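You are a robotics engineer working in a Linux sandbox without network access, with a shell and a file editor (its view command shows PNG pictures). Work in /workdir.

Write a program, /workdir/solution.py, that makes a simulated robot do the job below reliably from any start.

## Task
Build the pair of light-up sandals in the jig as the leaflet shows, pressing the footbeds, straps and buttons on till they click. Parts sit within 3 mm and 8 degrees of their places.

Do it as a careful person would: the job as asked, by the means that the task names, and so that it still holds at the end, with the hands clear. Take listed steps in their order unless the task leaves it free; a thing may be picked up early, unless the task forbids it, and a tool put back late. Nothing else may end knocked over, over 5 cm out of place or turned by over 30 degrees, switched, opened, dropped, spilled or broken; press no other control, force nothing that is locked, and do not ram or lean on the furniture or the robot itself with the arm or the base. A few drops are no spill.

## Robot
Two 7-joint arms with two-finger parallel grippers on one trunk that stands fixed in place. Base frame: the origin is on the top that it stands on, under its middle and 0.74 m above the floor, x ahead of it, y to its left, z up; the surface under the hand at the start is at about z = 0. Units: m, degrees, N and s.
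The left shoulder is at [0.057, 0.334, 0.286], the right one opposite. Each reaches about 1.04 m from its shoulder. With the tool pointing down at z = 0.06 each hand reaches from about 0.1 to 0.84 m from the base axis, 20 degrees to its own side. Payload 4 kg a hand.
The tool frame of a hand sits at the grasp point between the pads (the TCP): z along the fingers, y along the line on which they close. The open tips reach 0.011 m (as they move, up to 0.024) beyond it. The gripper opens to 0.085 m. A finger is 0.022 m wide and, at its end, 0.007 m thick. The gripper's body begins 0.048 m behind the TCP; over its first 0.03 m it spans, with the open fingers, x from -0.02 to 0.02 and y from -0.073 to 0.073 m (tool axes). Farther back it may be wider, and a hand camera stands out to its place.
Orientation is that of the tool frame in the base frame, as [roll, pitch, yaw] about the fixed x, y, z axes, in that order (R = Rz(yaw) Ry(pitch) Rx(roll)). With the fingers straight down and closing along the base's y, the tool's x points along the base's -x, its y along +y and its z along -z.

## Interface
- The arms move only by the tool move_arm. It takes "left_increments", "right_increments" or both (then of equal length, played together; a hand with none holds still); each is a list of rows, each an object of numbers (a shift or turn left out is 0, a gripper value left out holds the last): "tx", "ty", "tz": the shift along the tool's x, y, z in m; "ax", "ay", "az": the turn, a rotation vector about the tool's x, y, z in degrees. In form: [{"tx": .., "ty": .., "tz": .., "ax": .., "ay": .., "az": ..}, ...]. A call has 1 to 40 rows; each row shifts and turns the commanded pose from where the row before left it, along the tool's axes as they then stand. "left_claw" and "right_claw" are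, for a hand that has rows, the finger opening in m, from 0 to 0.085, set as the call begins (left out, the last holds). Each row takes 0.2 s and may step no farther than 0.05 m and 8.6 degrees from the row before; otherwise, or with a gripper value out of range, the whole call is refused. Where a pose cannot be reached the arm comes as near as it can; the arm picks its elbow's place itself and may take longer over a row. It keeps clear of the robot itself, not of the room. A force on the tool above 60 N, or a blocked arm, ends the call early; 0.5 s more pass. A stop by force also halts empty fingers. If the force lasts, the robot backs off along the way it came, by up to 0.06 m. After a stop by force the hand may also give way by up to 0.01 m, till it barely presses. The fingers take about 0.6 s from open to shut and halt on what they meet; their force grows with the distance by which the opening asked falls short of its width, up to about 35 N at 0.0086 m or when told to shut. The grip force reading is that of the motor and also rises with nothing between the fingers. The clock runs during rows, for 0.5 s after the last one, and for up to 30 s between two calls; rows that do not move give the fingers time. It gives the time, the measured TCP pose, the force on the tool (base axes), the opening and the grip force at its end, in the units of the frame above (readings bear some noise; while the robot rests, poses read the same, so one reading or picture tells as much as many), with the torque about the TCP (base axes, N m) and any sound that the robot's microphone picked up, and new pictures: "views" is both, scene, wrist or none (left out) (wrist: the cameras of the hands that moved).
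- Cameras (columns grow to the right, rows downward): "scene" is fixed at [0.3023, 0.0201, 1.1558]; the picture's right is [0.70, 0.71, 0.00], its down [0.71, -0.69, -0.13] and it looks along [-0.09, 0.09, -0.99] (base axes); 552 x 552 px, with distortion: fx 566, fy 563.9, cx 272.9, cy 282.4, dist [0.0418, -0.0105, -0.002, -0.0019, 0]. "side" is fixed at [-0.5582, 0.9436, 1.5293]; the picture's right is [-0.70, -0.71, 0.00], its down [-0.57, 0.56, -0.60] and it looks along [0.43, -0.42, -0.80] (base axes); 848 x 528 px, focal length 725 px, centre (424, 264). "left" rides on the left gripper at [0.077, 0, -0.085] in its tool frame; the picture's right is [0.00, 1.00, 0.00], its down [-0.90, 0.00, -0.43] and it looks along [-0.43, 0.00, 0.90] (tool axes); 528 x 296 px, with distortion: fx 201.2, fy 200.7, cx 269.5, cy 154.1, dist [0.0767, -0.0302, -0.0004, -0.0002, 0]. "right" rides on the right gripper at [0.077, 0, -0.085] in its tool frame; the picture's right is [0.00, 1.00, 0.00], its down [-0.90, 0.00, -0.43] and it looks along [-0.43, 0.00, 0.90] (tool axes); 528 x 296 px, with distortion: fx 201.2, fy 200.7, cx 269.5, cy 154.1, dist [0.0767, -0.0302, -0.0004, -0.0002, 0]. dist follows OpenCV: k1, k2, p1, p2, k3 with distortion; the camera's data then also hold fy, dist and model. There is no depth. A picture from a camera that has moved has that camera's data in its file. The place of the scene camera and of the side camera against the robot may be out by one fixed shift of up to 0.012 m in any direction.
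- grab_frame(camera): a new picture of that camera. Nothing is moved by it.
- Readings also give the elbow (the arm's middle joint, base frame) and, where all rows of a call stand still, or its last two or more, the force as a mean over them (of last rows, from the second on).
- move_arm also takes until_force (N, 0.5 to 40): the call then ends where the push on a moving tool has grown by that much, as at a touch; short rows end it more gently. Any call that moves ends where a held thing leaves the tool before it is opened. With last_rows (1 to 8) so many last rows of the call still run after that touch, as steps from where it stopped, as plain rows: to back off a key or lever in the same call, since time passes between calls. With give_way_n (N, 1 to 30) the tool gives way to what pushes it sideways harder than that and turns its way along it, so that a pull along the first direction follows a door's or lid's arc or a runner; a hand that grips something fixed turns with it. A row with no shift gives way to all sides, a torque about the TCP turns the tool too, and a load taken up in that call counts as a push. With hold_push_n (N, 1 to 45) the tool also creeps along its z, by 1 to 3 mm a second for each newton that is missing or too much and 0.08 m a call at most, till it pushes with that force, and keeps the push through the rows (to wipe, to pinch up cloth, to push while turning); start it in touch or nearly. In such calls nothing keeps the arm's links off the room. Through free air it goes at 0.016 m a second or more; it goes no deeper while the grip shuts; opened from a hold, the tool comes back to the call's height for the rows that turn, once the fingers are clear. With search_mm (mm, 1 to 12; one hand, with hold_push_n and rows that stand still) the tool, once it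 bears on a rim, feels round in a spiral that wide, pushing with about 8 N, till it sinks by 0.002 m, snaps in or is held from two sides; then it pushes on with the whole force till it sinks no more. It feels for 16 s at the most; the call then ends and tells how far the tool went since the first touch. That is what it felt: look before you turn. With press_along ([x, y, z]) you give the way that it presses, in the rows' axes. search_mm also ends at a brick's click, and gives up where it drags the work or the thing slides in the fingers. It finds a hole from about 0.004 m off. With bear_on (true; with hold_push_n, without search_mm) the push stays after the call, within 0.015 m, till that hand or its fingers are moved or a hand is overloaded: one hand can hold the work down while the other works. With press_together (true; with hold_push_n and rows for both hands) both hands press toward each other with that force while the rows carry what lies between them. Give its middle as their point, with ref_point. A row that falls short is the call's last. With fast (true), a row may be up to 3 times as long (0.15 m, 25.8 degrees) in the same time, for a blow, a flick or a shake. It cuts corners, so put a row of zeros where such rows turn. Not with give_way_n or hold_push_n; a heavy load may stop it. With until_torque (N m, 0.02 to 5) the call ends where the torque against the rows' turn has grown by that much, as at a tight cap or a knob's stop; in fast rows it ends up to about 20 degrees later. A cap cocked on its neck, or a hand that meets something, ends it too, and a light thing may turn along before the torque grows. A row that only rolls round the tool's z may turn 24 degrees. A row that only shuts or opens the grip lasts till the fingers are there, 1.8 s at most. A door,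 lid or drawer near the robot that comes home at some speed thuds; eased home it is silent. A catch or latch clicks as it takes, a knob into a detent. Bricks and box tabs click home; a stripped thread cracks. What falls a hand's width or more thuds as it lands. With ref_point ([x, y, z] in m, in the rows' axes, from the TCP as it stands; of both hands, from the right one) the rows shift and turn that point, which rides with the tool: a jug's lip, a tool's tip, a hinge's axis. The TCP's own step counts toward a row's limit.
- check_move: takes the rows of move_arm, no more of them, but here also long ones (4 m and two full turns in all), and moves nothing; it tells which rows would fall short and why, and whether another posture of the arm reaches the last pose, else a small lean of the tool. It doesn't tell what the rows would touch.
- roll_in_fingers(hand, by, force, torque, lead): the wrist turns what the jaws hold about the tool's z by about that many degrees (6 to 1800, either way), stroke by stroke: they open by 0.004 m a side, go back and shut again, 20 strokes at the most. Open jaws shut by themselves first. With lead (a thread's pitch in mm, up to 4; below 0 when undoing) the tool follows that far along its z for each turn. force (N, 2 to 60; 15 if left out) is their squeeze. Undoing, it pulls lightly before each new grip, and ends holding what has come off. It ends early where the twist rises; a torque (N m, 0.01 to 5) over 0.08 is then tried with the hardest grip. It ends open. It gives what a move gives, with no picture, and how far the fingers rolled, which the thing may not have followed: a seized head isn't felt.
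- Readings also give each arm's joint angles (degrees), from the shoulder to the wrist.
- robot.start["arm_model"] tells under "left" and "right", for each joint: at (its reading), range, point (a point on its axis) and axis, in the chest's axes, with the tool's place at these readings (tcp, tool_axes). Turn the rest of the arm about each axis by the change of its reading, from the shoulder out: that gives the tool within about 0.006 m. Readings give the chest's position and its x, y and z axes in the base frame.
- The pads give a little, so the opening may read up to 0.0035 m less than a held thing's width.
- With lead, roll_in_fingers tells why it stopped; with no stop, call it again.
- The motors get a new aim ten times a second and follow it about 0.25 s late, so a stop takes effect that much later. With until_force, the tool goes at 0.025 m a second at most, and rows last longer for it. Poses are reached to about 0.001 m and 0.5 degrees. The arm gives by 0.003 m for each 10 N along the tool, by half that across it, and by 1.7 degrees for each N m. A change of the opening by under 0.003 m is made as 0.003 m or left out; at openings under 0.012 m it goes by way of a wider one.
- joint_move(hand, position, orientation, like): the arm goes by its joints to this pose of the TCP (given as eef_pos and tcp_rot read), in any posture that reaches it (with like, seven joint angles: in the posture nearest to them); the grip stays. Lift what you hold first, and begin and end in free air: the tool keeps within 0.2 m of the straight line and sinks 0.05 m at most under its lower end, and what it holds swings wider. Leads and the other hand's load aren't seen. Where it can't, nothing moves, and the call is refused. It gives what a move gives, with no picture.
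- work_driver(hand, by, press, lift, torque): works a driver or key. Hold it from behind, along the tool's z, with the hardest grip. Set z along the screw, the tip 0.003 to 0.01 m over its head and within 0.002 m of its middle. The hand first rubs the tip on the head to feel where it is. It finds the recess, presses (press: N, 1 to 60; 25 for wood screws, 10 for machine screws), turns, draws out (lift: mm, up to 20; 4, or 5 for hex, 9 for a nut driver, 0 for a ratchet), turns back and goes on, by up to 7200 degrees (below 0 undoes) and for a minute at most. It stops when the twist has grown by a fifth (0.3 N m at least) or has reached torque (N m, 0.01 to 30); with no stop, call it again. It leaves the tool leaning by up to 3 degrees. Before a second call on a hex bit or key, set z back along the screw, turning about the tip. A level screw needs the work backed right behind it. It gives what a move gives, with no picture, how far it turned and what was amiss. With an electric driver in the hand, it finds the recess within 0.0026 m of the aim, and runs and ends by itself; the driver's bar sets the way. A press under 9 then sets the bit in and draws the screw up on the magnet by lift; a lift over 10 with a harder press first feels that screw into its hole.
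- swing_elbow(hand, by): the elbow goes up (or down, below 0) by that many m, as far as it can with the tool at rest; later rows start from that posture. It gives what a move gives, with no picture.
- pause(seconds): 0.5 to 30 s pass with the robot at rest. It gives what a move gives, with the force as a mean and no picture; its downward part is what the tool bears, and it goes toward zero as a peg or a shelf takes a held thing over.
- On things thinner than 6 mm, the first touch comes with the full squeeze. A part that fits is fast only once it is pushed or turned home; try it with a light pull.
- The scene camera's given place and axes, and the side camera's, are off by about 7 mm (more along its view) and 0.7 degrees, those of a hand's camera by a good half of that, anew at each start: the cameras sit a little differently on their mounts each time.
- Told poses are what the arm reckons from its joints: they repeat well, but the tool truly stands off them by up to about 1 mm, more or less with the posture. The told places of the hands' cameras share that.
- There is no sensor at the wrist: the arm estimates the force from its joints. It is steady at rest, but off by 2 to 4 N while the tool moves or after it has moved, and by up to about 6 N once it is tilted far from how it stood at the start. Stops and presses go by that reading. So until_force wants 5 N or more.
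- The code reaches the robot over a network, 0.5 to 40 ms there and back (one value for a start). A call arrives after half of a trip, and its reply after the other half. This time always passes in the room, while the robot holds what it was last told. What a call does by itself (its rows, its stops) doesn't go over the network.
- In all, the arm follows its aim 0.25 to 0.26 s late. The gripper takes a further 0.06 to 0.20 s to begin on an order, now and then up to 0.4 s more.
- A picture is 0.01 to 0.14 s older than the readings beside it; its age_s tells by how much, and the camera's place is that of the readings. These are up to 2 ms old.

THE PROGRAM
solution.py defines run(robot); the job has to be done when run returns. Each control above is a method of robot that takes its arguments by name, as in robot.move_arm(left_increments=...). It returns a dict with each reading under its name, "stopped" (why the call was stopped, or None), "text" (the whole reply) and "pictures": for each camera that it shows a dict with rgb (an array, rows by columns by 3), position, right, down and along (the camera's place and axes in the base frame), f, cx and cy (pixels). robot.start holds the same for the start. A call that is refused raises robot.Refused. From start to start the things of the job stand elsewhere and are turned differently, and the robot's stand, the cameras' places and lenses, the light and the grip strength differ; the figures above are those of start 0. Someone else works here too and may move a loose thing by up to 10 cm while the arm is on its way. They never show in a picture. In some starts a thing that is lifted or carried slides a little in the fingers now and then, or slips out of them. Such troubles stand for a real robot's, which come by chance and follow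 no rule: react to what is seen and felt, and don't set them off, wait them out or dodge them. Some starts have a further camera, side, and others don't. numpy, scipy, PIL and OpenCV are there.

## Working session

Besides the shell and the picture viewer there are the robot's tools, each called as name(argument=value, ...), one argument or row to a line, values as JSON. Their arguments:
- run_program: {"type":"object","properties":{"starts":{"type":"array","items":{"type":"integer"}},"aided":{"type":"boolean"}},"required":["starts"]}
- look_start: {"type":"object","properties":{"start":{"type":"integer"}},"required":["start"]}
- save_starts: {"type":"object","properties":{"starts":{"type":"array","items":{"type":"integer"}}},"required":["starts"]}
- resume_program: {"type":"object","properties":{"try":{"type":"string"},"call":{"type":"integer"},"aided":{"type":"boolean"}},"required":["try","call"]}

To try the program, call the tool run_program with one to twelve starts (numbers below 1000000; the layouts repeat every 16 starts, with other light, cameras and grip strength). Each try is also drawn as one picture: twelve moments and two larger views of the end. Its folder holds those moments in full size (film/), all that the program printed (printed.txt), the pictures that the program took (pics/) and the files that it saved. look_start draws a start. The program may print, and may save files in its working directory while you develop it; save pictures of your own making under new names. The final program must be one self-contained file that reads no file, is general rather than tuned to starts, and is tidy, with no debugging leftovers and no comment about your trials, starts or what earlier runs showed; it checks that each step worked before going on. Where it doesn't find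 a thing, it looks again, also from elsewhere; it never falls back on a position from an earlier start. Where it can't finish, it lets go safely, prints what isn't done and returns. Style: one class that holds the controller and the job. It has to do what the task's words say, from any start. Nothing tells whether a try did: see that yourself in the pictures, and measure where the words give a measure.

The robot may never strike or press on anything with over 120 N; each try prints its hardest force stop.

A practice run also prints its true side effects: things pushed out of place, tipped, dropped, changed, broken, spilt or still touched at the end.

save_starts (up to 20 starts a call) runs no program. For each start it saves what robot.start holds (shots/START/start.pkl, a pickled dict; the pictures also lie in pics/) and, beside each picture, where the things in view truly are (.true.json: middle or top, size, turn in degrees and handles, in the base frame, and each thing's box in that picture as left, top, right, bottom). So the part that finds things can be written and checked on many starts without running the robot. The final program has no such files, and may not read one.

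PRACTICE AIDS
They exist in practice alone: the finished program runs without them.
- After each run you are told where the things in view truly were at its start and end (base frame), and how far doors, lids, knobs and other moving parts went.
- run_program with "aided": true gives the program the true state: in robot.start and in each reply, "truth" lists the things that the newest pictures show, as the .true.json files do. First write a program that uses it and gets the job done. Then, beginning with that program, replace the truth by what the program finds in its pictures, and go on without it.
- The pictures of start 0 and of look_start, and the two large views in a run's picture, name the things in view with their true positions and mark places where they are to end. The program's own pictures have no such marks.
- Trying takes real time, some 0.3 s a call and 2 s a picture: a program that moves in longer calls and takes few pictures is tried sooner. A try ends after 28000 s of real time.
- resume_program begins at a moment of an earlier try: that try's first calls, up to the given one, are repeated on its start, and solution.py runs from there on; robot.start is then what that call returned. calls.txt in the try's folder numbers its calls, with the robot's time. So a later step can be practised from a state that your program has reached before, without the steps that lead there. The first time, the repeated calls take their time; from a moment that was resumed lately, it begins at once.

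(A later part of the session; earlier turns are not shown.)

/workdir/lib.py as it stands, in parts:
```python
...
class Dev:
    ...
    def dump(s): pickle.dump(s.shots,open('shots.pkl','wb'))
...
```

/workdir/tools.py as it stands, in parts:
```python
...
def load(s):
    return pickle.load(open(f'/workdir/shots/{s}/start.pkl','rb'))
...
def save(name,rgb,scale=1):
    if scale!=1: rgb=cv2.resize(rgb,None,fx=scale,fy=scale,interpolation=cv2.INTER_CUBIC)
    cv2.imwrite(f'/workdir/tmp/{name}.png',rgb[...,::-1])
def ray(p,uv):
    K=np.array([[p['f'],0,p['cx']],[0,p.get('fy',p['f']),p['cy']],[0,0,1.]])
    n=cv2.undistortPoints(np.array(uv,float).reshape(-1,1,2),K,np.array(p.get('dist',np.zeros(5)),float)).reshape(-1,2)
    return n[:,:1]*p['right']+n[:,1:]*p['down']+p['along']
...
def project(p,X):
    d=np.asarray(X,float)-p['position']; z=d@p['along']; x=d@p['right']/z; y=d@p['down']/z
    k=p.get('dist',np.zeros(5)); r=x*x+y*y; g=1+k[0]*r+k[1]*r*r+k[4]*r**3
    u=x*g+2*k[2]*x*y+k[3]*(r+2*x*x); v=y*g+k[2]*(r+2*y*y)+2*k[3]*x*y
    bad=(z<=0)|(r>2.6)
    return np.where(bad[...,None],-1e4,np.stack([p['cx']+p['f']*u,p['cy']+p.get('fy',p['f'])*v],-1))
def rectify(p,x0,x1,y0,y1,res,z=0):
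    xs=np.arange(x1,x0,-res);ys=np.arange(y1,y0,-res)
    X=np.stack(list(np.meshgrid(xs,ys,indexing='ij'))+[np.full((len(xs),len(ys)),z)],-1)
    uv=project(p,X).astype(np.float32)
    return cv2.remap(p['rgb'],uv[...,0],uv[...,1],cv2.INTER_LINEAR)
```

```bash
cd /workdir; python3 -c "
from tools import *;from kin import *
np.set_printoptions(precision=4,suppress=True,linewidth=200)
for h in ('left','right'):
  M=[]
  for s in range(16):
    d=load(s);p=d['pictures'][h];R=Rot.from_euler('xyz',d[h+'_tcp_rot'],degrees=True).as_matrix()
    M.append(np.r_[R.T@(p['position']-d[h+'_eef_pos']),R.T@p['along'],R.T@p['right'],p['f'],p['fy'],p['cx'],p['cy'],p['dist'][:2]])
  print(np.mean(M,0));print(np.std(M,0))
d=load(0);P=d['pictures']
# pole: intersect planes from two views
def plane(p,a,b):
    r=ray(p,[a,b]);n=np.cross(r[0],r[1]);return n/np.linalg.norm(n),p['position']
n1,o1=plane(P['side'],(535,262),(655,98));n2,o2=plane(P['scene'],(150,248),(5,100))
for z in (0.1,0.3,0.5,0.7,0.9): print(z,np.linalg.solve([n1,n2,[0,0,1]],[n1@o1,n2@o2,z]))
ims=[]
for s in (0,4,5,13,14,10):
    P=load(s)['pictures']
    im=rectify(P['scene' if s in(0,4) else 'side'],-0.2,0.9,-0.9,0.9,0.0025)
    for v in np.arange(-0.9,0.91,0.1):
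        c=int(round((0.9-v)/0.0025));col=(np.array([255,0,0]) if abs(v)<1e-6 else np.array([0,0,255]))*0.3; im[:,c:c+1]=im[:,c:c+1]*0.7+col; im[c:c+1]=im[c:c+1]*0.7+col
    cv2.putText(im,str(s),(3,20),0,0.7,(255,255,0),2)
    ims.append(im)
save('rooms',np.vstack([np.hstack(ims[i:i+2]) for i in range(0,6,2)]))
"
```

```text
[  0.0768   0.      -0.0845  -0.43     0.0003   0.9028   0.0002   1.      -0.0003 201.2    200.7    269.5    154.1      0.0767  -0.0302]
[0.0003 0.0003 0.0002 0.0006 0.0007 0.0003 0.0007 0.     0.0007 0.     0.     0.     0.     0.     0.    ]
[  0.0769  -0.      -0.0846  -0.4301   0.       0.9028   0.       1.      -0.     201.2    200.7    269.5    154.1      0.0767  -0.0302]
[0.0004 0.0005 0.0002 0.0008 0.0006 0.0004 0.0008 0.     0.0006 0.     0.     0.     0.     0.     0.    ]
0.1 [ 0.0155 -0.0023  0.1   ]
0.3 [-0.0389  0.0017  0.3   ]
0.5 [-0.0934  0.0058  0.5   ]
0.7 [-0.1478  0.0099  0.7   ]
0.9 [-0.2022  0.0139  0.9   ]
```

View /workdir/tmp/rooms.png

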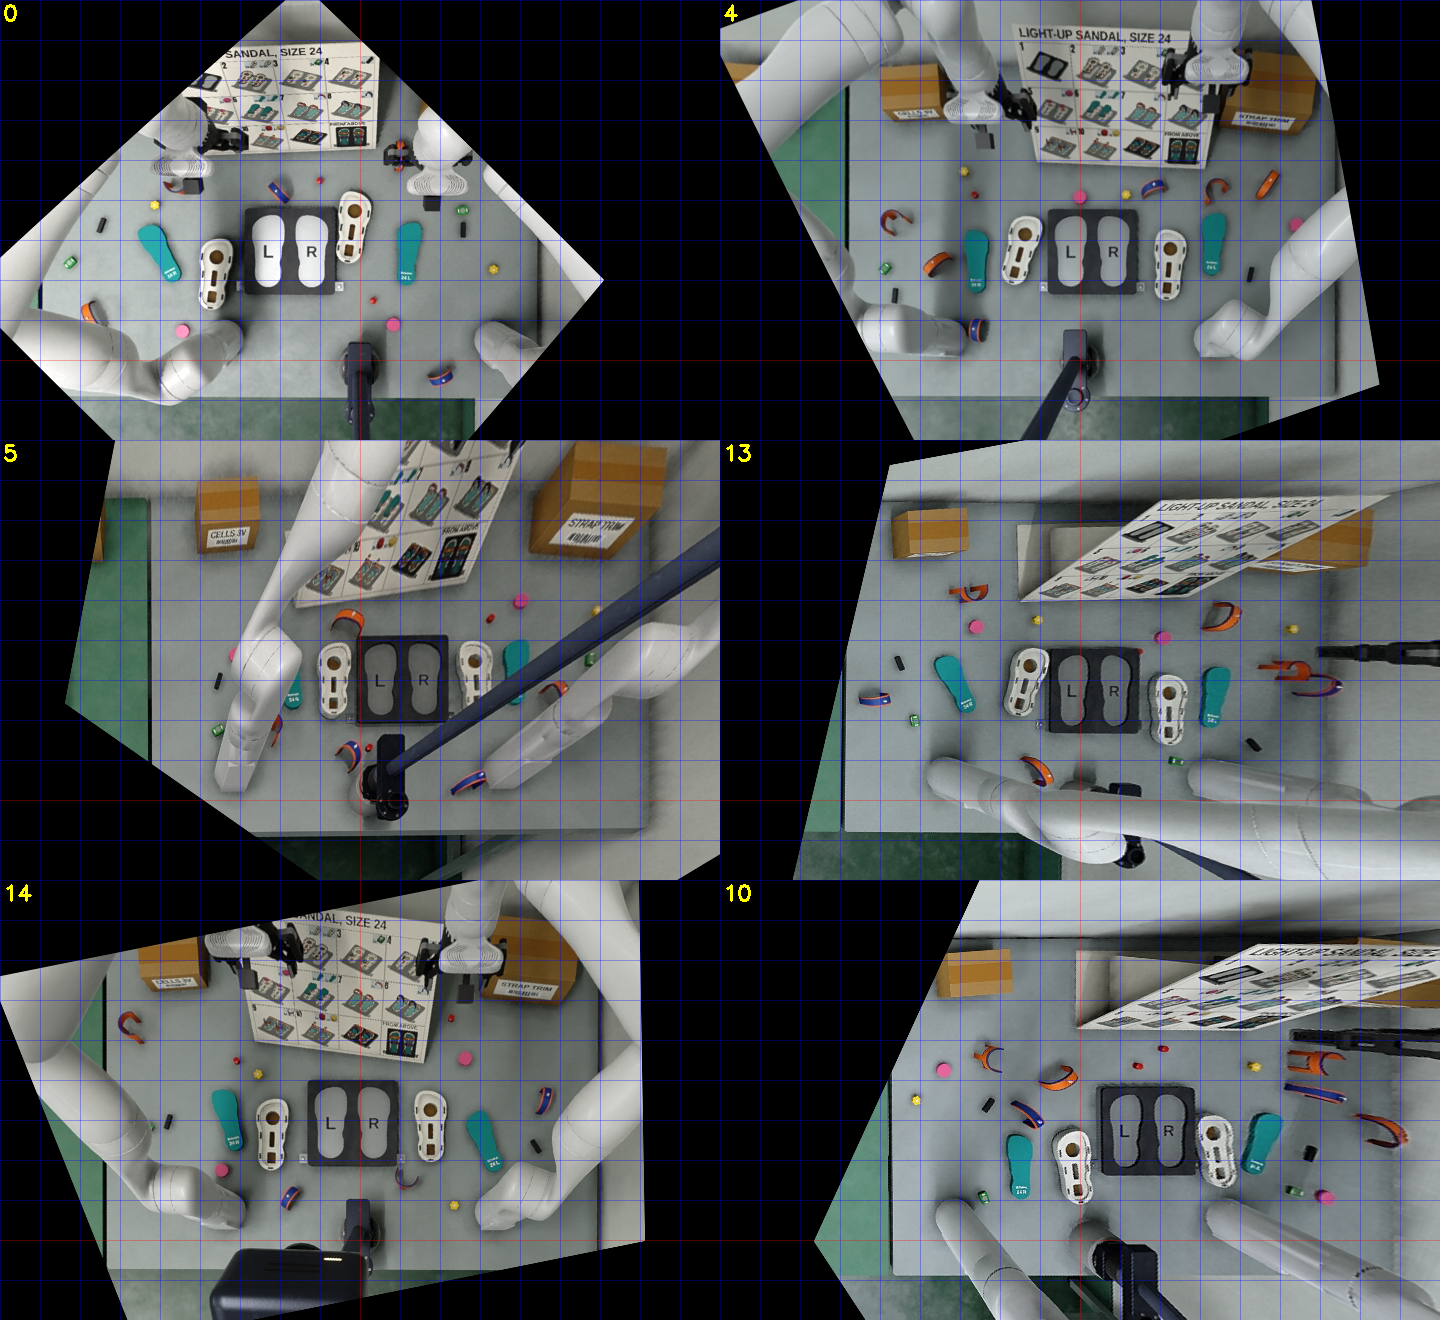

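```bash
cd /workdir; cat > motion.py <<'E'
import math

import cv2
import numpy as np
from scipy.optimize import least_squares
from scipy.spatial.transform import Rotation

HANDS = ("left", "right")
UP = np.array([0.0, 0.0, 1.0])
OPEN = 0.085
CAMERA_PLACE = np.array([0.0768, 0.0, -0.0845])
CAMERA_AXES = np.array([[0.0, -0.9028, -0.43], [1.0, 0.0, 0.0], [0.0, -0.43, 0.9028]])


def turn(axis, degrees):
    return Rotation.from_rotvec(np.multiply.outer(np.radians(degrees), axis)).as_matrix()


def down(yaw):
    """Tool pointing down; at yaw 0 the camera is on the robot's side and looks ahead."""
    return turn(UP, yaw) @ np.diag([-1.0, 1.0, -1.0])


def wrap(degrees, period=360.0):
    return (degrees + period / 2) % period - period / 2


def unit(v):
    return v / np.maximum(np.linalg.norm(v, axis=-1, keepdims=True), 1e-12)


def segment_distance(points, a, b):
    t = np.clip(((points - a) * (b - a)).sum(-1) / ((b - a) ** 2).sum(-1), 0, 1)
    return np.linalg.norm(points - a - t[..., None] * (b - a), axis=-1)


def tip_reach(opening):
    """How far the finger tips stand beyond the TCP at this opening."""
    return 0.011 + math.sqrt(0.0575 ** 2 - (opening / 2 - 0.0055) ** 2) - 0.044


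class Motion:
    def __init__(self, robot):
        self.robot = robot
        self.reading = robot.start
        self.random = np.random.default_rng(0)
        self.arms = {hand: self.read_arm(hand) for hand in HANDS}
        self.aim = {hand: self.pose(hand) for hand in HANDS}
        self.load = {hand: np.zeros((0, 4)) for hand in HANDS}
        self.bench = None

    # ---- kinematics

    def read_arm(self, hand):
        model = self.robot.start["arm_model"][hand]
        chest = np.array(self.robot.start["chest position"])
        arm = dict(at=np.radians(model["at"]), range=np.radians(model["range"]), point=model["point"] + chest,
                   axis=unit(np.array(model["axis"])), tcp=model["tcp"] + chest, tool=self.pose(hand)[1])
        joints, tcp, tool, axes = (v[0] for v in self.chain(arm, np.zeros((1, 7))))
        arm.update(upright=tool, sign=np.sign([axes[i, 2 - i % 2] for i in range(7)]),
                   shoulder=np.array([*joints[0, :2], joints[1, 2]]),
                   links=np.diff([joints[1, 2], joints[3, 2], joints[5, 2], tcp[2]]))
        return arm

    @staticmethod
    def chain(arm, q):
        rot, shift, points, axes = np.tile(np.eye(3), (len(q), 1, 1)), np.zeros((len(q), 3)), [], []
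        for i, (point, axis) in enumerate(zip(arm["point"], arm["axis"])):
            points.append(rot @ point + shift)
            axes.append(rot @ axis)
            rot = rot @ turn(axis, np.degrees(q[:, i] - arm["at"][i]))
            shift = points[-1] - rot @ point
        return np.stack(points, 1), rot @ arm["tcp"] + shift, rot @ arm["tool"], np.stack(axes, 1)

    def postures(self, hand, place, tool, swivel, branch):
        """Joint angles for many tool poses, each with its elbow swivel and shoulder branch, and which exist."""
        def zyz(m, sign):
            return (np.arctan2(sign * m[:, 1, 2], sign * m[:, 0, 2]), sign * np.arccos(np.clip(m[:, 2, 2], -1, 1)),
                    np.arctan2(sign * m[:, 2, 1], -sign * m[:, 2, 0]))

        arm = self.arms[hand]
        upper, fore, wrist = arm["links"]
        aim = place
        for _ in range(3):
            span = aim - wrist * tool[:, :, 2] - arm["shoulder"]
            out = unit(span)
            length = np.clip(np.linalg.norm(span, axis=1, keepdims=True), 0.15, upper + fore - 0.004)
            ahead = (upper ** 2 - fore ** 2 + length ** 2) / (2 * length)
            above = unit(UP - out[:, 2:] * out)
            side = np.cos(swivel)[:, None] * above + np.sin(swivel)[:, None] * np.cross(out, above)
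            first = (ahead * out + np.sqrt(upper ** 2 - ahead ** 2) * side) / upper
            second = (length * out - upper * first) / fore
            hinge = unit(np.cross(first, second))
            frames = [np.stack([np.cross(hinge, link), hinge, link], 2) for link in (first, second)]
            q = arm["sign"] * np.stack([*zyz(frames[0], branch), np.arccos(np.clip((first * second).sum(1), -1, 1)),
                                        *zyz(frames[1].transpose(0, 2, 1) @ tool @ arm["upright"].T, 1)], 1)
            miss = place - self.chain(arm, q)[1]
            aim = aim + miss
        return q, np.linalg.norm(miss, axis=1) < 0.003

    def slack(self, hand, q):
        limits = self.arms[hand]["range"]
        return np.degrees(np.minimum(q - limits[:, 0], limits[:, 1] - q))

    # ---- clearance

    def balls(self, hand, q, opening):
        """The arm as balls: 6 on the upper arm, 4 on the forearm, then wrist, gripper, camera and load."""
        joints, tcp, tool, _ = self.chain(self.arms[hand], q)
        share = np.linspace(0, 1, 6)[:, None]
        upper = joints[:, 1:2] * (1 - share) + joints[:, 3:4] * share
        fore = joints[:, 3:4] * (1 - share[1:]) + joints[:, 5:6] * share[1:]
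        half, tip = opening / 2, tip_reach(opening)
        body = [(0, 0, -0.25, 0.042), (0, 0, -0.2, 0.044), (0, 0, -0.15, 0.044), (0, 0, -0.1, 0.04),
                (0.082, 0, -0.096, 0.022), (0.055, 0, -0.115, 0.02), (-0.04, 0, -0.125, 0.028)]
        for side in (-1, 1):
            body += [(0.05, side * 0.022, -0.165, 0.028), (0, side * 0.05, -0.062, 0.024),
                     (0, side * (half + 0.012), tip - 0.045, 0.017), (0, side * (half + 0.002), tip - 0.011, 0.011)]
        body = np.vstack([body, self.load[hand]])
        centres = np.concatenate([upper, fore, tcp[:, None] + body[:, :3] @ tool.transpose(0, 2, 1)], 1)
        return centres, np.r_[0.06, 0.05, 0.047, 0.047, 0.05, 0.062, 0.046, 0.044, 0.04, 0.04, 0.052, body[:, 3]]

    def clearance(self, hand, q, opening, floor):
        """Least distance of each posture from the room, the robot itself and a level floor."""
        centres, radii = self.balls(hand, q, opening)
        x, y, z = np.moveaxis(centres, -1, 0)
        jig_x, jig_y, doubt = self.bench
        leaflet = np.maximum.reduce([0.9 * (jig_x + 0.2 - x) + 0.44 * z, abs(y - jig_y) - 0.25 - doubt, z - 0.3])
        boxes = np.maximum(jig_x + 0.31 - x, z - 0.13)
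        pole = np.minimum.reduce([
            segment_distance(centres, -0.05 * UP, 0.04 * UP) - 0.05,
            segment_distance(centres, np.array([-0.06, 0, 0.09]), np.array([0.05, 0, 0.09])) - 0.033,
            segment_distance(centres, np.array([0.016, 0, 0.1]), np.array([-0.2, 0, 0.9])) - 0.022])
        gaps = np.minimum.reduce([z - floor, y - (jig_y - 0.62 + doubt), jig_x + 0.48 - x, leaflet, boxes, pole])
        other = self.other(hand)
        others, other_radii = self.balls(other, self.joints(other)[None], self.opening(other))
        gaps = np.minimum(gaps, (np.linalg.norm(centres[:, :, None] - others[0], axis=-1) - other_radii).min(2))
        for owner, first in ((other, 0), (hand, 9)):
            shoulder = self.arms[owner]["shoulder"]
            column = segment_distance(centres[:, first:], shoulder * [1, 1, 0], shoulder) - 0.048
            gaps[:, first:] = np.minimum(gaps[:, first:], column)
        own = np.linalg.norm(centres[:, 10:, None] - centres[:, None, :3], axis=-1) - radii[:3]
        gaps[:, 10:] = np.minimum(gaps[:, 10:], own.min(2))
        return (gaps - radii)[:, 1:].min(1)

    def best_postures(self, hand, options, opening=None, floor=-0.05, margin=0.008):
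        """Rank (cost, [poses]) options; each result holds the option's index and the posture for its first pose."""
        opening = self.opening(hand) if opening is None else opening
        swivels = np.radians([0, -10, 10, -20, 20, -32, 32, -45, 45, -60, 60])
        index, swivel, branch = (v.ravel() for v in np.meshgrid(np.arange(len(options)), swivels, [1, -1]))
        cost = np.array([option[0] for option in options], float)[index] + 1.5 * swivel ** 2
        first = None
        for step in range(len(options[0][1])):
            place, tool = (np.array([option[1][step][k] for option in options])[index] for k in (0, 1))
            q, exists = self.postures(hand, place, tool, swivel, branch)
            first = q if first is None else first
            slack = self.slack(hand, q)
            keep = exists & (slack.min(1) > 2) & (slack[:, ::2].min(1) > 8) & (abs(q - first).max(1) < 1.2)
            if not keep.any():
                return []
            gap = self.clearance(hand, q[keep], opening, floor)
            cost = cost[keep] + 0.5 * np.exp(-gap / 0.015) + 0.5 * np.exp(-slack[keep].min(1) / 5)
            cost += 0.5 * np.exp(-abs(q[keep, 5]) / 0.15)
            clear = gap > margin
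            index, swivel, branch, first, cost = (index[keep][clear], swivel[keep][clear], branch[keep][clear],
                                                  first[keep][clear], cost[clear])
            if not clear.any():
                return []
        cost = cost + 0.08 * abs(first - self.joints(hand)).sum(1)
        return [(cost[i], index[i], first[i]) for i in np.argsort(cost)]

    def route(self, hand, goal, floor):
        """Postures that lead to the goal by straight joint moves through free air, or None."""
        start, opening = self.joints(hand), self.opening(hand)
        ends = self.clearance(hand, np.array([start, goal]), opening, floor)

        def free(a, b):
            q = np.linspace(a, b, int(abs(b - a).max() / 0.05) + 3)
            need = np.full(len(q), 0.02)
            for end, gap in zip((start, goal), ends):
                need = np.minimum(need, gap - 0.004 + 0.02 * abs(q - end)[:, :6].max(1))
            return (self.clearance(hand, q, opening, floor) >= need).all()

        if free(start, goal):
            return [goal]
        limits = self.arms[hand]["range"]
        spread = np.array([0.5, 0.35, 0.4, 0.35, 0.3, 0.3, 0.6])
        heads, tails = [], []
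        for attempt in range(400):
            via = start + self.random.uniform(0, 1) * (goal - start)
            via = np.clip(via + self.random.normal(0, spread) * min(0.3 + attempt / 100, 1.5),
                          limits[:, 0] + 0.1, limits[:, 1] - 0.1)
            if self.chain(self.arms[hand], via[None])[2][0, 2, 2] > -0.6:
                continue
            if self.clearance(hand, via[None], opening, floor)[0] < 0.025:
                continue
            head, tail = free(start, via), free(via, goal)
            if head and tail:
                return [via, goal]
            if attempt > 60 and (head or tail):
                for far in (tails if head else heads)[-6:]:
                    if free(via, far):
                        return [via, far, goal] if head else [far, via, goal]
                (heads if head else tails).append(via)
        return None

    # ---- moving

    @staticmethod
    def other(hand):
        return HANDS[1 - HANDS.index(hand)]

    def pose(self, hand):
        tool = Rotation.from_euler("xyz", self.reading[hand + "_tcp_rot"], degrees=True).as_matrix()
        return np.array(self.reading[hand + "_eef_pos"], float), tool

    def joints(self, hand):
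        return np.radians(self.reading[hand + "_joint angles"])

    def opening(self, hand):
        return min(max(self.reading[hand + "_gripper_width"], 0.0), OPEN)

    def travel(self, hand, place, tool, posture, floor=0.07):
        """Go through free air to a tool pose in the given posture; tells whether the arm got there."""
        way = self.route(hand, posture, floor)
        if way is None:
            return False
        legs = []
        for start, end in zip([self.joints(hand)] + way, way):
            pieces = int(abs(end - start)[:6].max() / 1.3) + 1
            legs += list(np.linspace(start, end, pieces + 1)[1:])
        _, places, tools, _ = self.chain(self.arms[hand], np.array(legs))
        places[-1], tools[-1] = place, tool
        for q, p, r in zip(legs, places, tools):
            try:
                self.reading = self.robot.joint_move(
                    hand=hand, position=p.tolist(), like=np.degrees(q).tolist(),
                    orientation=Rotation.from_matrix(r).as_euler("xyz", degrees=True).tolist())
            except self.robot.Refused as refusal:
                self.note("refused", refusal)
                return False
            self.aim[hand] = self.pose(hand) if self.reading["stopped"] else (p, r)
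            if self.reading["stopped"]:
                self.note("stopped", self.reading["stopped"])
                return False
        return True

    def reach(self, hand, options, **limits):
        """Travel to the first pose of the best option that can be reached; gives its index or None."""
        for _, index, posture in self.best_postures(hand, options, **limits)[:6]:
            if self.travel(hand, *options[index][1][0], posture):
                return index
        return None

    def move(self, hand, place=None, tool=None, claw=None, step=0.03, rest=0, **how):
        """Take the commanded pose along a straight line; gives the reason if the call was stopped."""
        start, rot = self.aim[hand]
        place = start if place is None else np.asarray(place, float)
        tool = rot if tool is None else tool
        spin = Rotation.from_matrix(rot.T @ tool).as_rotvec(degrees=True)
        count = max(1, math.ceil(np.linalg.norm(place - start) / step), math.ceil(np.linalg.norm(spin) / 6))
        count = min(count, 40 - rest)
        rows = []
        for _ in range(count):
            values = np.r_[rot.T @ (place - start), spin] / count
            rows.append(dict(zip(("tx", "ty", "tz", "ax", "ay", "az"), values.tolist())))
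            rot = rot @ Rotation.from_rotvec(spin / count, degrees=True).as_matrix()
        how[hand + "_increments"] = rows + [{"tz": 0.0}] * rest
        if claw is not None:
            how[hand + "_claw"] = float(np.clip(claw, 0, OPEN))
        self.reading = self.robot.move_arm(**how)
        self.aim[hand] = self.pose(hand) if self.reading["stopped"] else (place, tool)
        return self.reading["stopped"]

    def note(self, *words):
        print(f"[{self.reading['time']:.0f}]", *words)
E
cat > solution.py <<'E'
import sys,pickle; sys.path.insert(0,'/workdir')
from motion import *
def run(robot):
    m=Motion(robot); m.bench=(0.275,0.175,0); S=[]
    def snap(h,tag):
        p=dict(robot.grab_frame(camera=h)['pictures'][h]); p.update(tag=tag,cam=h,tool=m.pose(h),width=m.opening(h),q=m.joints(h)); S.append(p)
    print(m.reach('right',[(0,[(np.array([0.36,-0.27,0.36]),down(0))])]))
    def view(t,dist,az,el,tag):
        # camera looks at t from azimuth az, el degrees off vertical (25.5 = tool straight down)
        R=down(az)@turn(np.array([0,1.,0]),25.5-el)
        p=np.array(t)-R@(CAMERA_PLACE+dist*unit(CAMERA_AXES[:,2]-0.15*CAMERA_AXES[:,1]))
        if m.reach('left',[(0,[(p,R)])],floor=0.02,margin=0.005) is None: print('no',tag,az,el);return
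        snap('left',tag)
    for az in (0,45,90,135,180,-135,-90,-45):
        view([0.275,0.175,0.01],0.22,az,25.5,'jig')
    for az in (0,90,180,-90):
        view([0.275,0.175,0.01],0.2,az,0,'jig')
        view([0.275,0.175,0.01],0.3,az,45,'jig')
    for tag,t,d in (('outR',[0.334,0.018,0.01],0.16),('instep',[0.418,0.196,0.03],0.15),('heel',[0.432,0.434,0.025],0.15),('toe',[0.116,0.641,0.025],0.15),('bedR',[0.268,0.486,0.005],0.16),('light',[0.244,0.709,0.004],0.15),('shank',[0.336,0.633,0.004],0.15),('flower',[0.387,0.501,0.004],0.15),('round',[0.449,0.099,0.004],0.15),('cushion',[0.098,-0.084,0.004],0.16)):
        y0={'instep':-137,'heel':-68,'toe':-154}.get(tag,0)
        big=tag in('outR','instep','heel','toe')
        for az in ((0,45,90,135,180,-135,-90,-45) if big else (0,90,180,-90)):
            view(t,d,az+y0,25.5 if az%90 else 50,tag)
            if az%90==0: view(t,d,az+y0,10,tag)
    pickle.dump(S,open('shots.pkl','wb'))
E
```

```text
(no output)
```

run_program(
  starts=[0],
)

```text
start 0: the program ran to its end; ended at 626 s after 269 calls; force stops 0; side effects: none; picture: runs/005_start0/film.png
truly, at the start (base frame, m): left outsole middle [0.219, 0.353, 0.009], turned -96.0 degrees; light module middle [0.244, 0.709, 0.004], turned -136.0 degrees; arch shank middle [0.336, 0.633, 0.004], turned -110.0 degrees; ball cushion middle [0.079, 0.432, 0.004], turned -171.0 degrees; right outsole middle [0.334, 0.018, 0.009], turned -98.0 degrees; light module middle [0.378, -0.252, 0.004], turned -174.0 degrees; arch shank middle [0.331, -0.254, 0.004], turned -91.0 degrees; ball cushion middle [0.098, -0.084, 0.004], turned 46.0 degrees; left footbed middle [0.271, -0.118, 0.005], turned -94.0 degrees; toe strap middle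 [0.116, 0.641, 0.025], turned -154.0 degrees; flower button middle [0.387, 0.501, 0.005], turned -124.0 degrees; instep strap middle [0.418, 0.196, 0.03], turned -137.0 degrees; round button middle [0.449, 0.099, 0.005], turned -141.0 degrees; heel strap middle [0.432, 0.434, 0.023], turned -68.0 degrees; right footbed middle [0.268, 0.486, 0.005], turned -61.0 degrees; toe strap middle [0.509, -0.094, 0.025], turned 177.0 degrees
truly, at the end (base frame, m): left outsole middle [0.219, 0.353, 0.009], turned -96.0 degrees; light module middle [0.244, 0.709, 0.004], turned -136.0 degrees; arch shank middle [0.336, 0.633, 0.004], turned -110.0 degrees; ball cushion middle [0.079, 0.432, 0.004], turned -171.0 degrees; right outsole middle [0.287, -0.029, 0.009], turned -99.0 degrees; light module middle [0.378, -0.252, 0.004], turned -174.0 degrees; arch shank middle [0.331, -0.254, 0.004], turned -91.0 degrees; ball cushion middle [0.098, -0.084, 0.004], turned 46.0 degrees; left footbed middle [0.271, -0.118, 0.005], turned -94.0 degrees; toe strap middle [0.116, 0.641, 0.025], turned -154.0 degrees; flower button middle [0.387, 0.501, 0.005], turned -124.0 degrees; instep strap middle [0.418, 0.196, 0.03], turned -137.0 degrees; round button middle [0.449, 0.099, 0.005], turned -141.0 degrees; heel strap middle [0.386, 0.401, 0.019], turned 28.0 degrees; right footbed middle [0.268, 0.486, 0.005], turned -61.0 degrees; toe strap middle [0.509, -0.094, 0.025], turned 177.0 degrees
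0
no jig 90 0
no jig 180 0
no heel -68 10
no heel 22 10
no toe -64 10
no toe -244 50
no bedR 0 50
no bedR 90 50
no bedR 180 10
no bedR -90 10
no round 0 10
no round 90 50
no round 90 10
no round 180 50
no round -90 50
no round -90 10
no cushion 0 50
no cushion 90 10
no cushion 180 10
```

```bash
cd /workdir; cat >> tools.py <<'E'
def crop(s,X,half,scale,size=None):
    c=project(s,np.array(X,float)); M=np.array([[scale,0,half*scale-c[0]*scale],[0,scale,half*scale-c[1]*scale]])
    return cv2.warpAffine(s['rgb'],M,(int(2*half*scale),)*2,flags=cv2.INTER_CUBIC)
def grid(ims,n):
    ims=list(ims)+[np.zeros_like(ims[0])]*(-len(ims)%n)
    return np.vstack([np.hstack(ims[i:i+n]) for i in range(0,len(ims),n)])
E
python3 -c "
from tools import *
S=pickle.load(open('runs/005_start0/shots.pkl','rb'))
ims=[]
for i,s in enumerate(S):
    if s['tag']=='heel':
        im=crop(s,[0.432,0.434,0.025],60,2.6); cv2.putText(im,str(i),(3,20),0,0.6,(255,255,0),2); ims.append(im)
for tag,t in (('instep',[0.418,0.196,0.03]),('toe',[0.116,0.641,0.025])):
  for i,s in [(i,s) for i,s in enumerate(S) if s['tag']==tag][:5]:
        im=crop(s,t,60,2.6); cv2.putText(im,str(i),(3,20),0,0.6,(255,255,0),2); ims.append(im)
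save('a',grid(ims,5))
print([(i,s['tag']) for i,s in enumerate(S) if i==0 or S[i-1]['tag']!=s['tag']])
"
```

```text
[(0, 'jig'), (14, 'outR'), (26, 'instep'), (38, 'heel'), (48, 'toe'), (58, 'bedR'), (62, 'light'), (70, 'shank'), (78, 'flower'), (86, 'round'), (88, 'cushion')]
```

View /workdir/tmp/a.png

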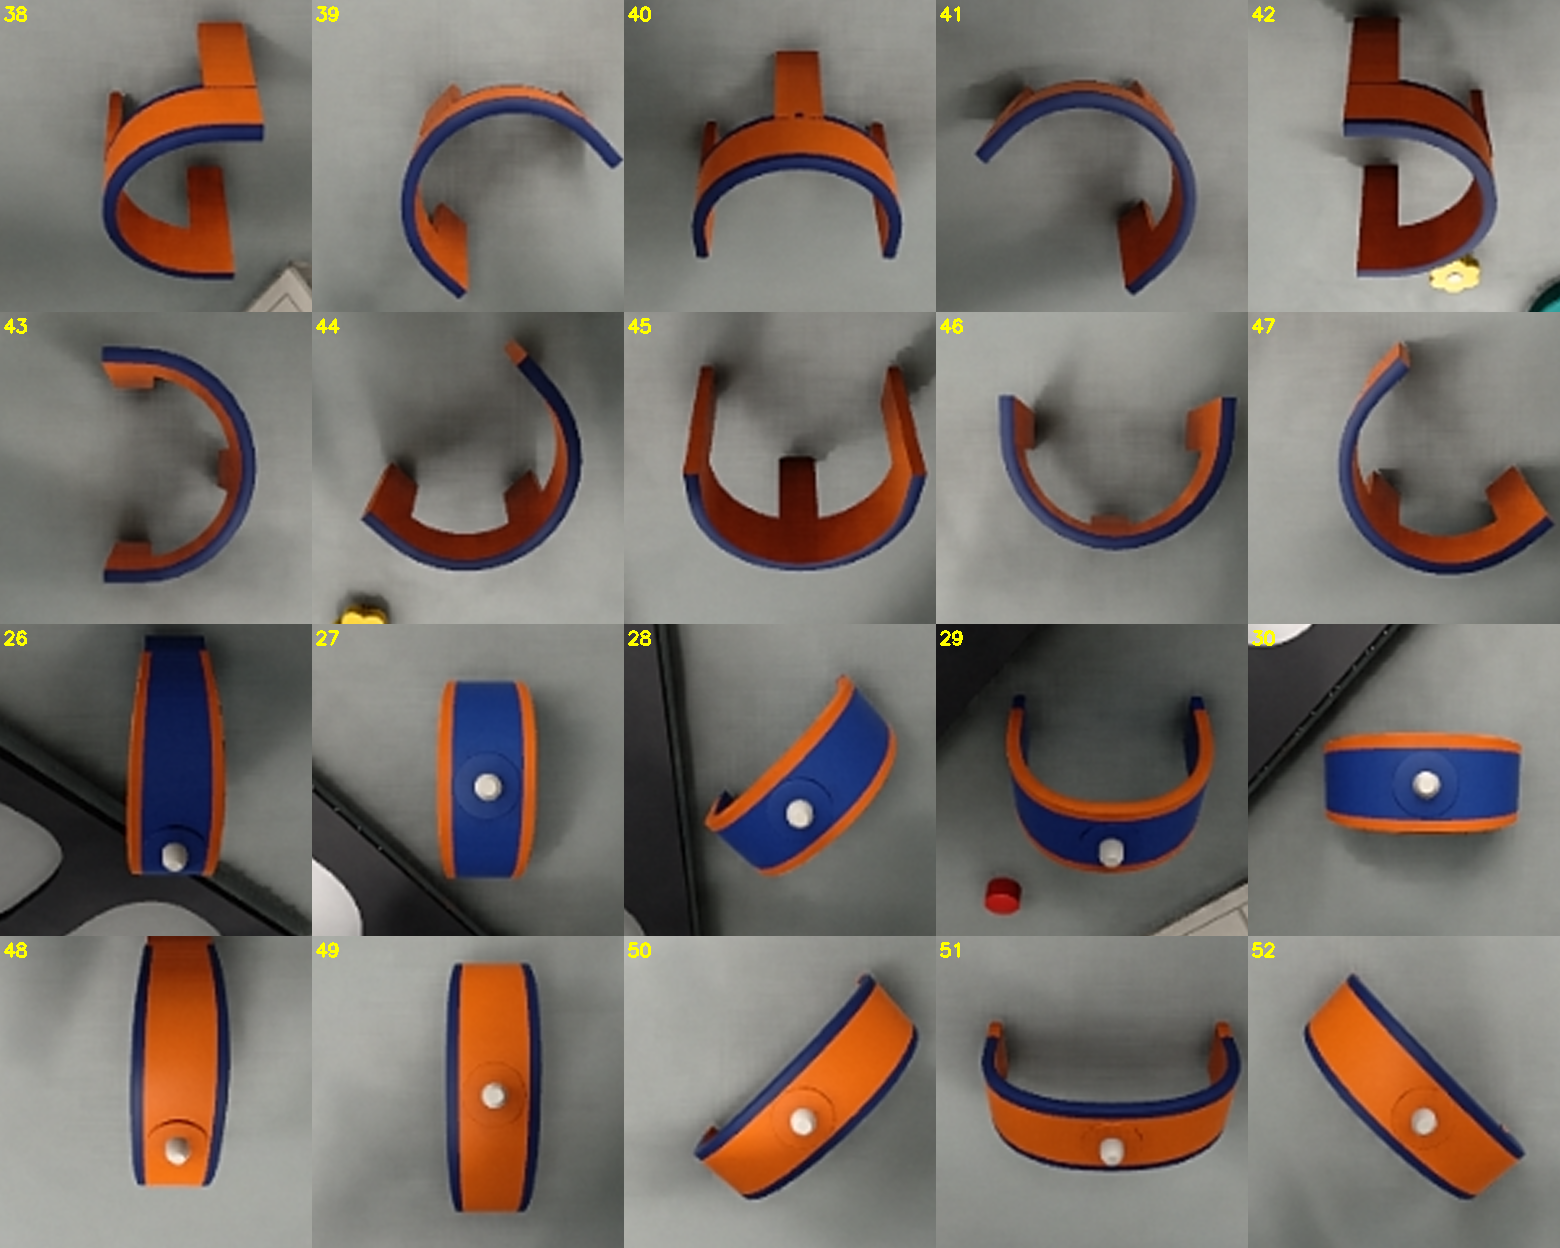

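```bash
cd /workdir; python3 -c "
from tools import *
S=pickle.load(open('runs/005_start0/shots.pkl','rb'))
def lab(im,i): cv2.putText(im,str(i),(3,20),0,0.6,(255,255,0),2); return im
save('a',grid([lab(cv2.resize(S[i]['rgb'],None,fx=1.5,fy=1.5,interpolation=cv2.INTER_CUBIC),i) for i in (2,9,17,18,60,61)],2))
T={'light':[0.244,0.709,0.004],'shank':[0.336,0.633,0.004],'flower':[0.387,0.501,0.004],'round':[0.449,0.099,0.004],'cushion':[0.098,-0.084,0.004]}
save('b',grid([lab(crop(S[i],T[S[i]['tag']],32,4),i) for i in (62,63,64,65,70,71,72,73,78,79,80,81,86,87,88,89,90,91)],6))
# when did the heel strap / outsole go
for i,s in enumerate(S):
    o=[]
    for X in ([0.432,0.434,0.03],):
        c=project(s,np.array(X))
        if 15<c[0]<513 and 5<c[1]<200:
            w=s['rgb'][max(0,int(c[1])-14):int(c[1])+14,int(c[0])-14:int(c[0])+14].astype(int)
            print(i,s['tag'],int(((w[...,0]-w[...,2])>50).sum()),s['tool'][0].round(3),end=' | ')
"
```

```text
9 jig 354 [0.197 0.175 0.197] | 38 heel 163 [0.434 0.429 0.092] | 39 heel 8 [0.463 0.421 0.084] | 40 heel 297 [0.437 0.436 0.093] | 41 heel 0 [0.445 0.465 0.084] | 42 heel 113 [0.43  0.44  0.092] | 43 heel 0 [0.414 0.479 0.073] | 44 heel 0 [0.402 0.447 0.084] | 45 heel 182 [0.427 0.432 0.092] | 46 heel 0 [0.388 0.416 0.073] | 47 heel 116 [0.42  0.404 0.084] | 61 bedR 551 [0.268 0.487 0.08 ] | 78 flower 517 [0.392 0.501 0.071] | 79 flower 28 [0.435 0.501 0.053] | 80 flower 0 [0.387 0.506 0.072] | 82 flower 114 [0.381 0.501 0.071] | 83 flower 0 [0.339 0.501 0.052] | 84 flower 526 [0.387 0.495 0.071] | 
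```

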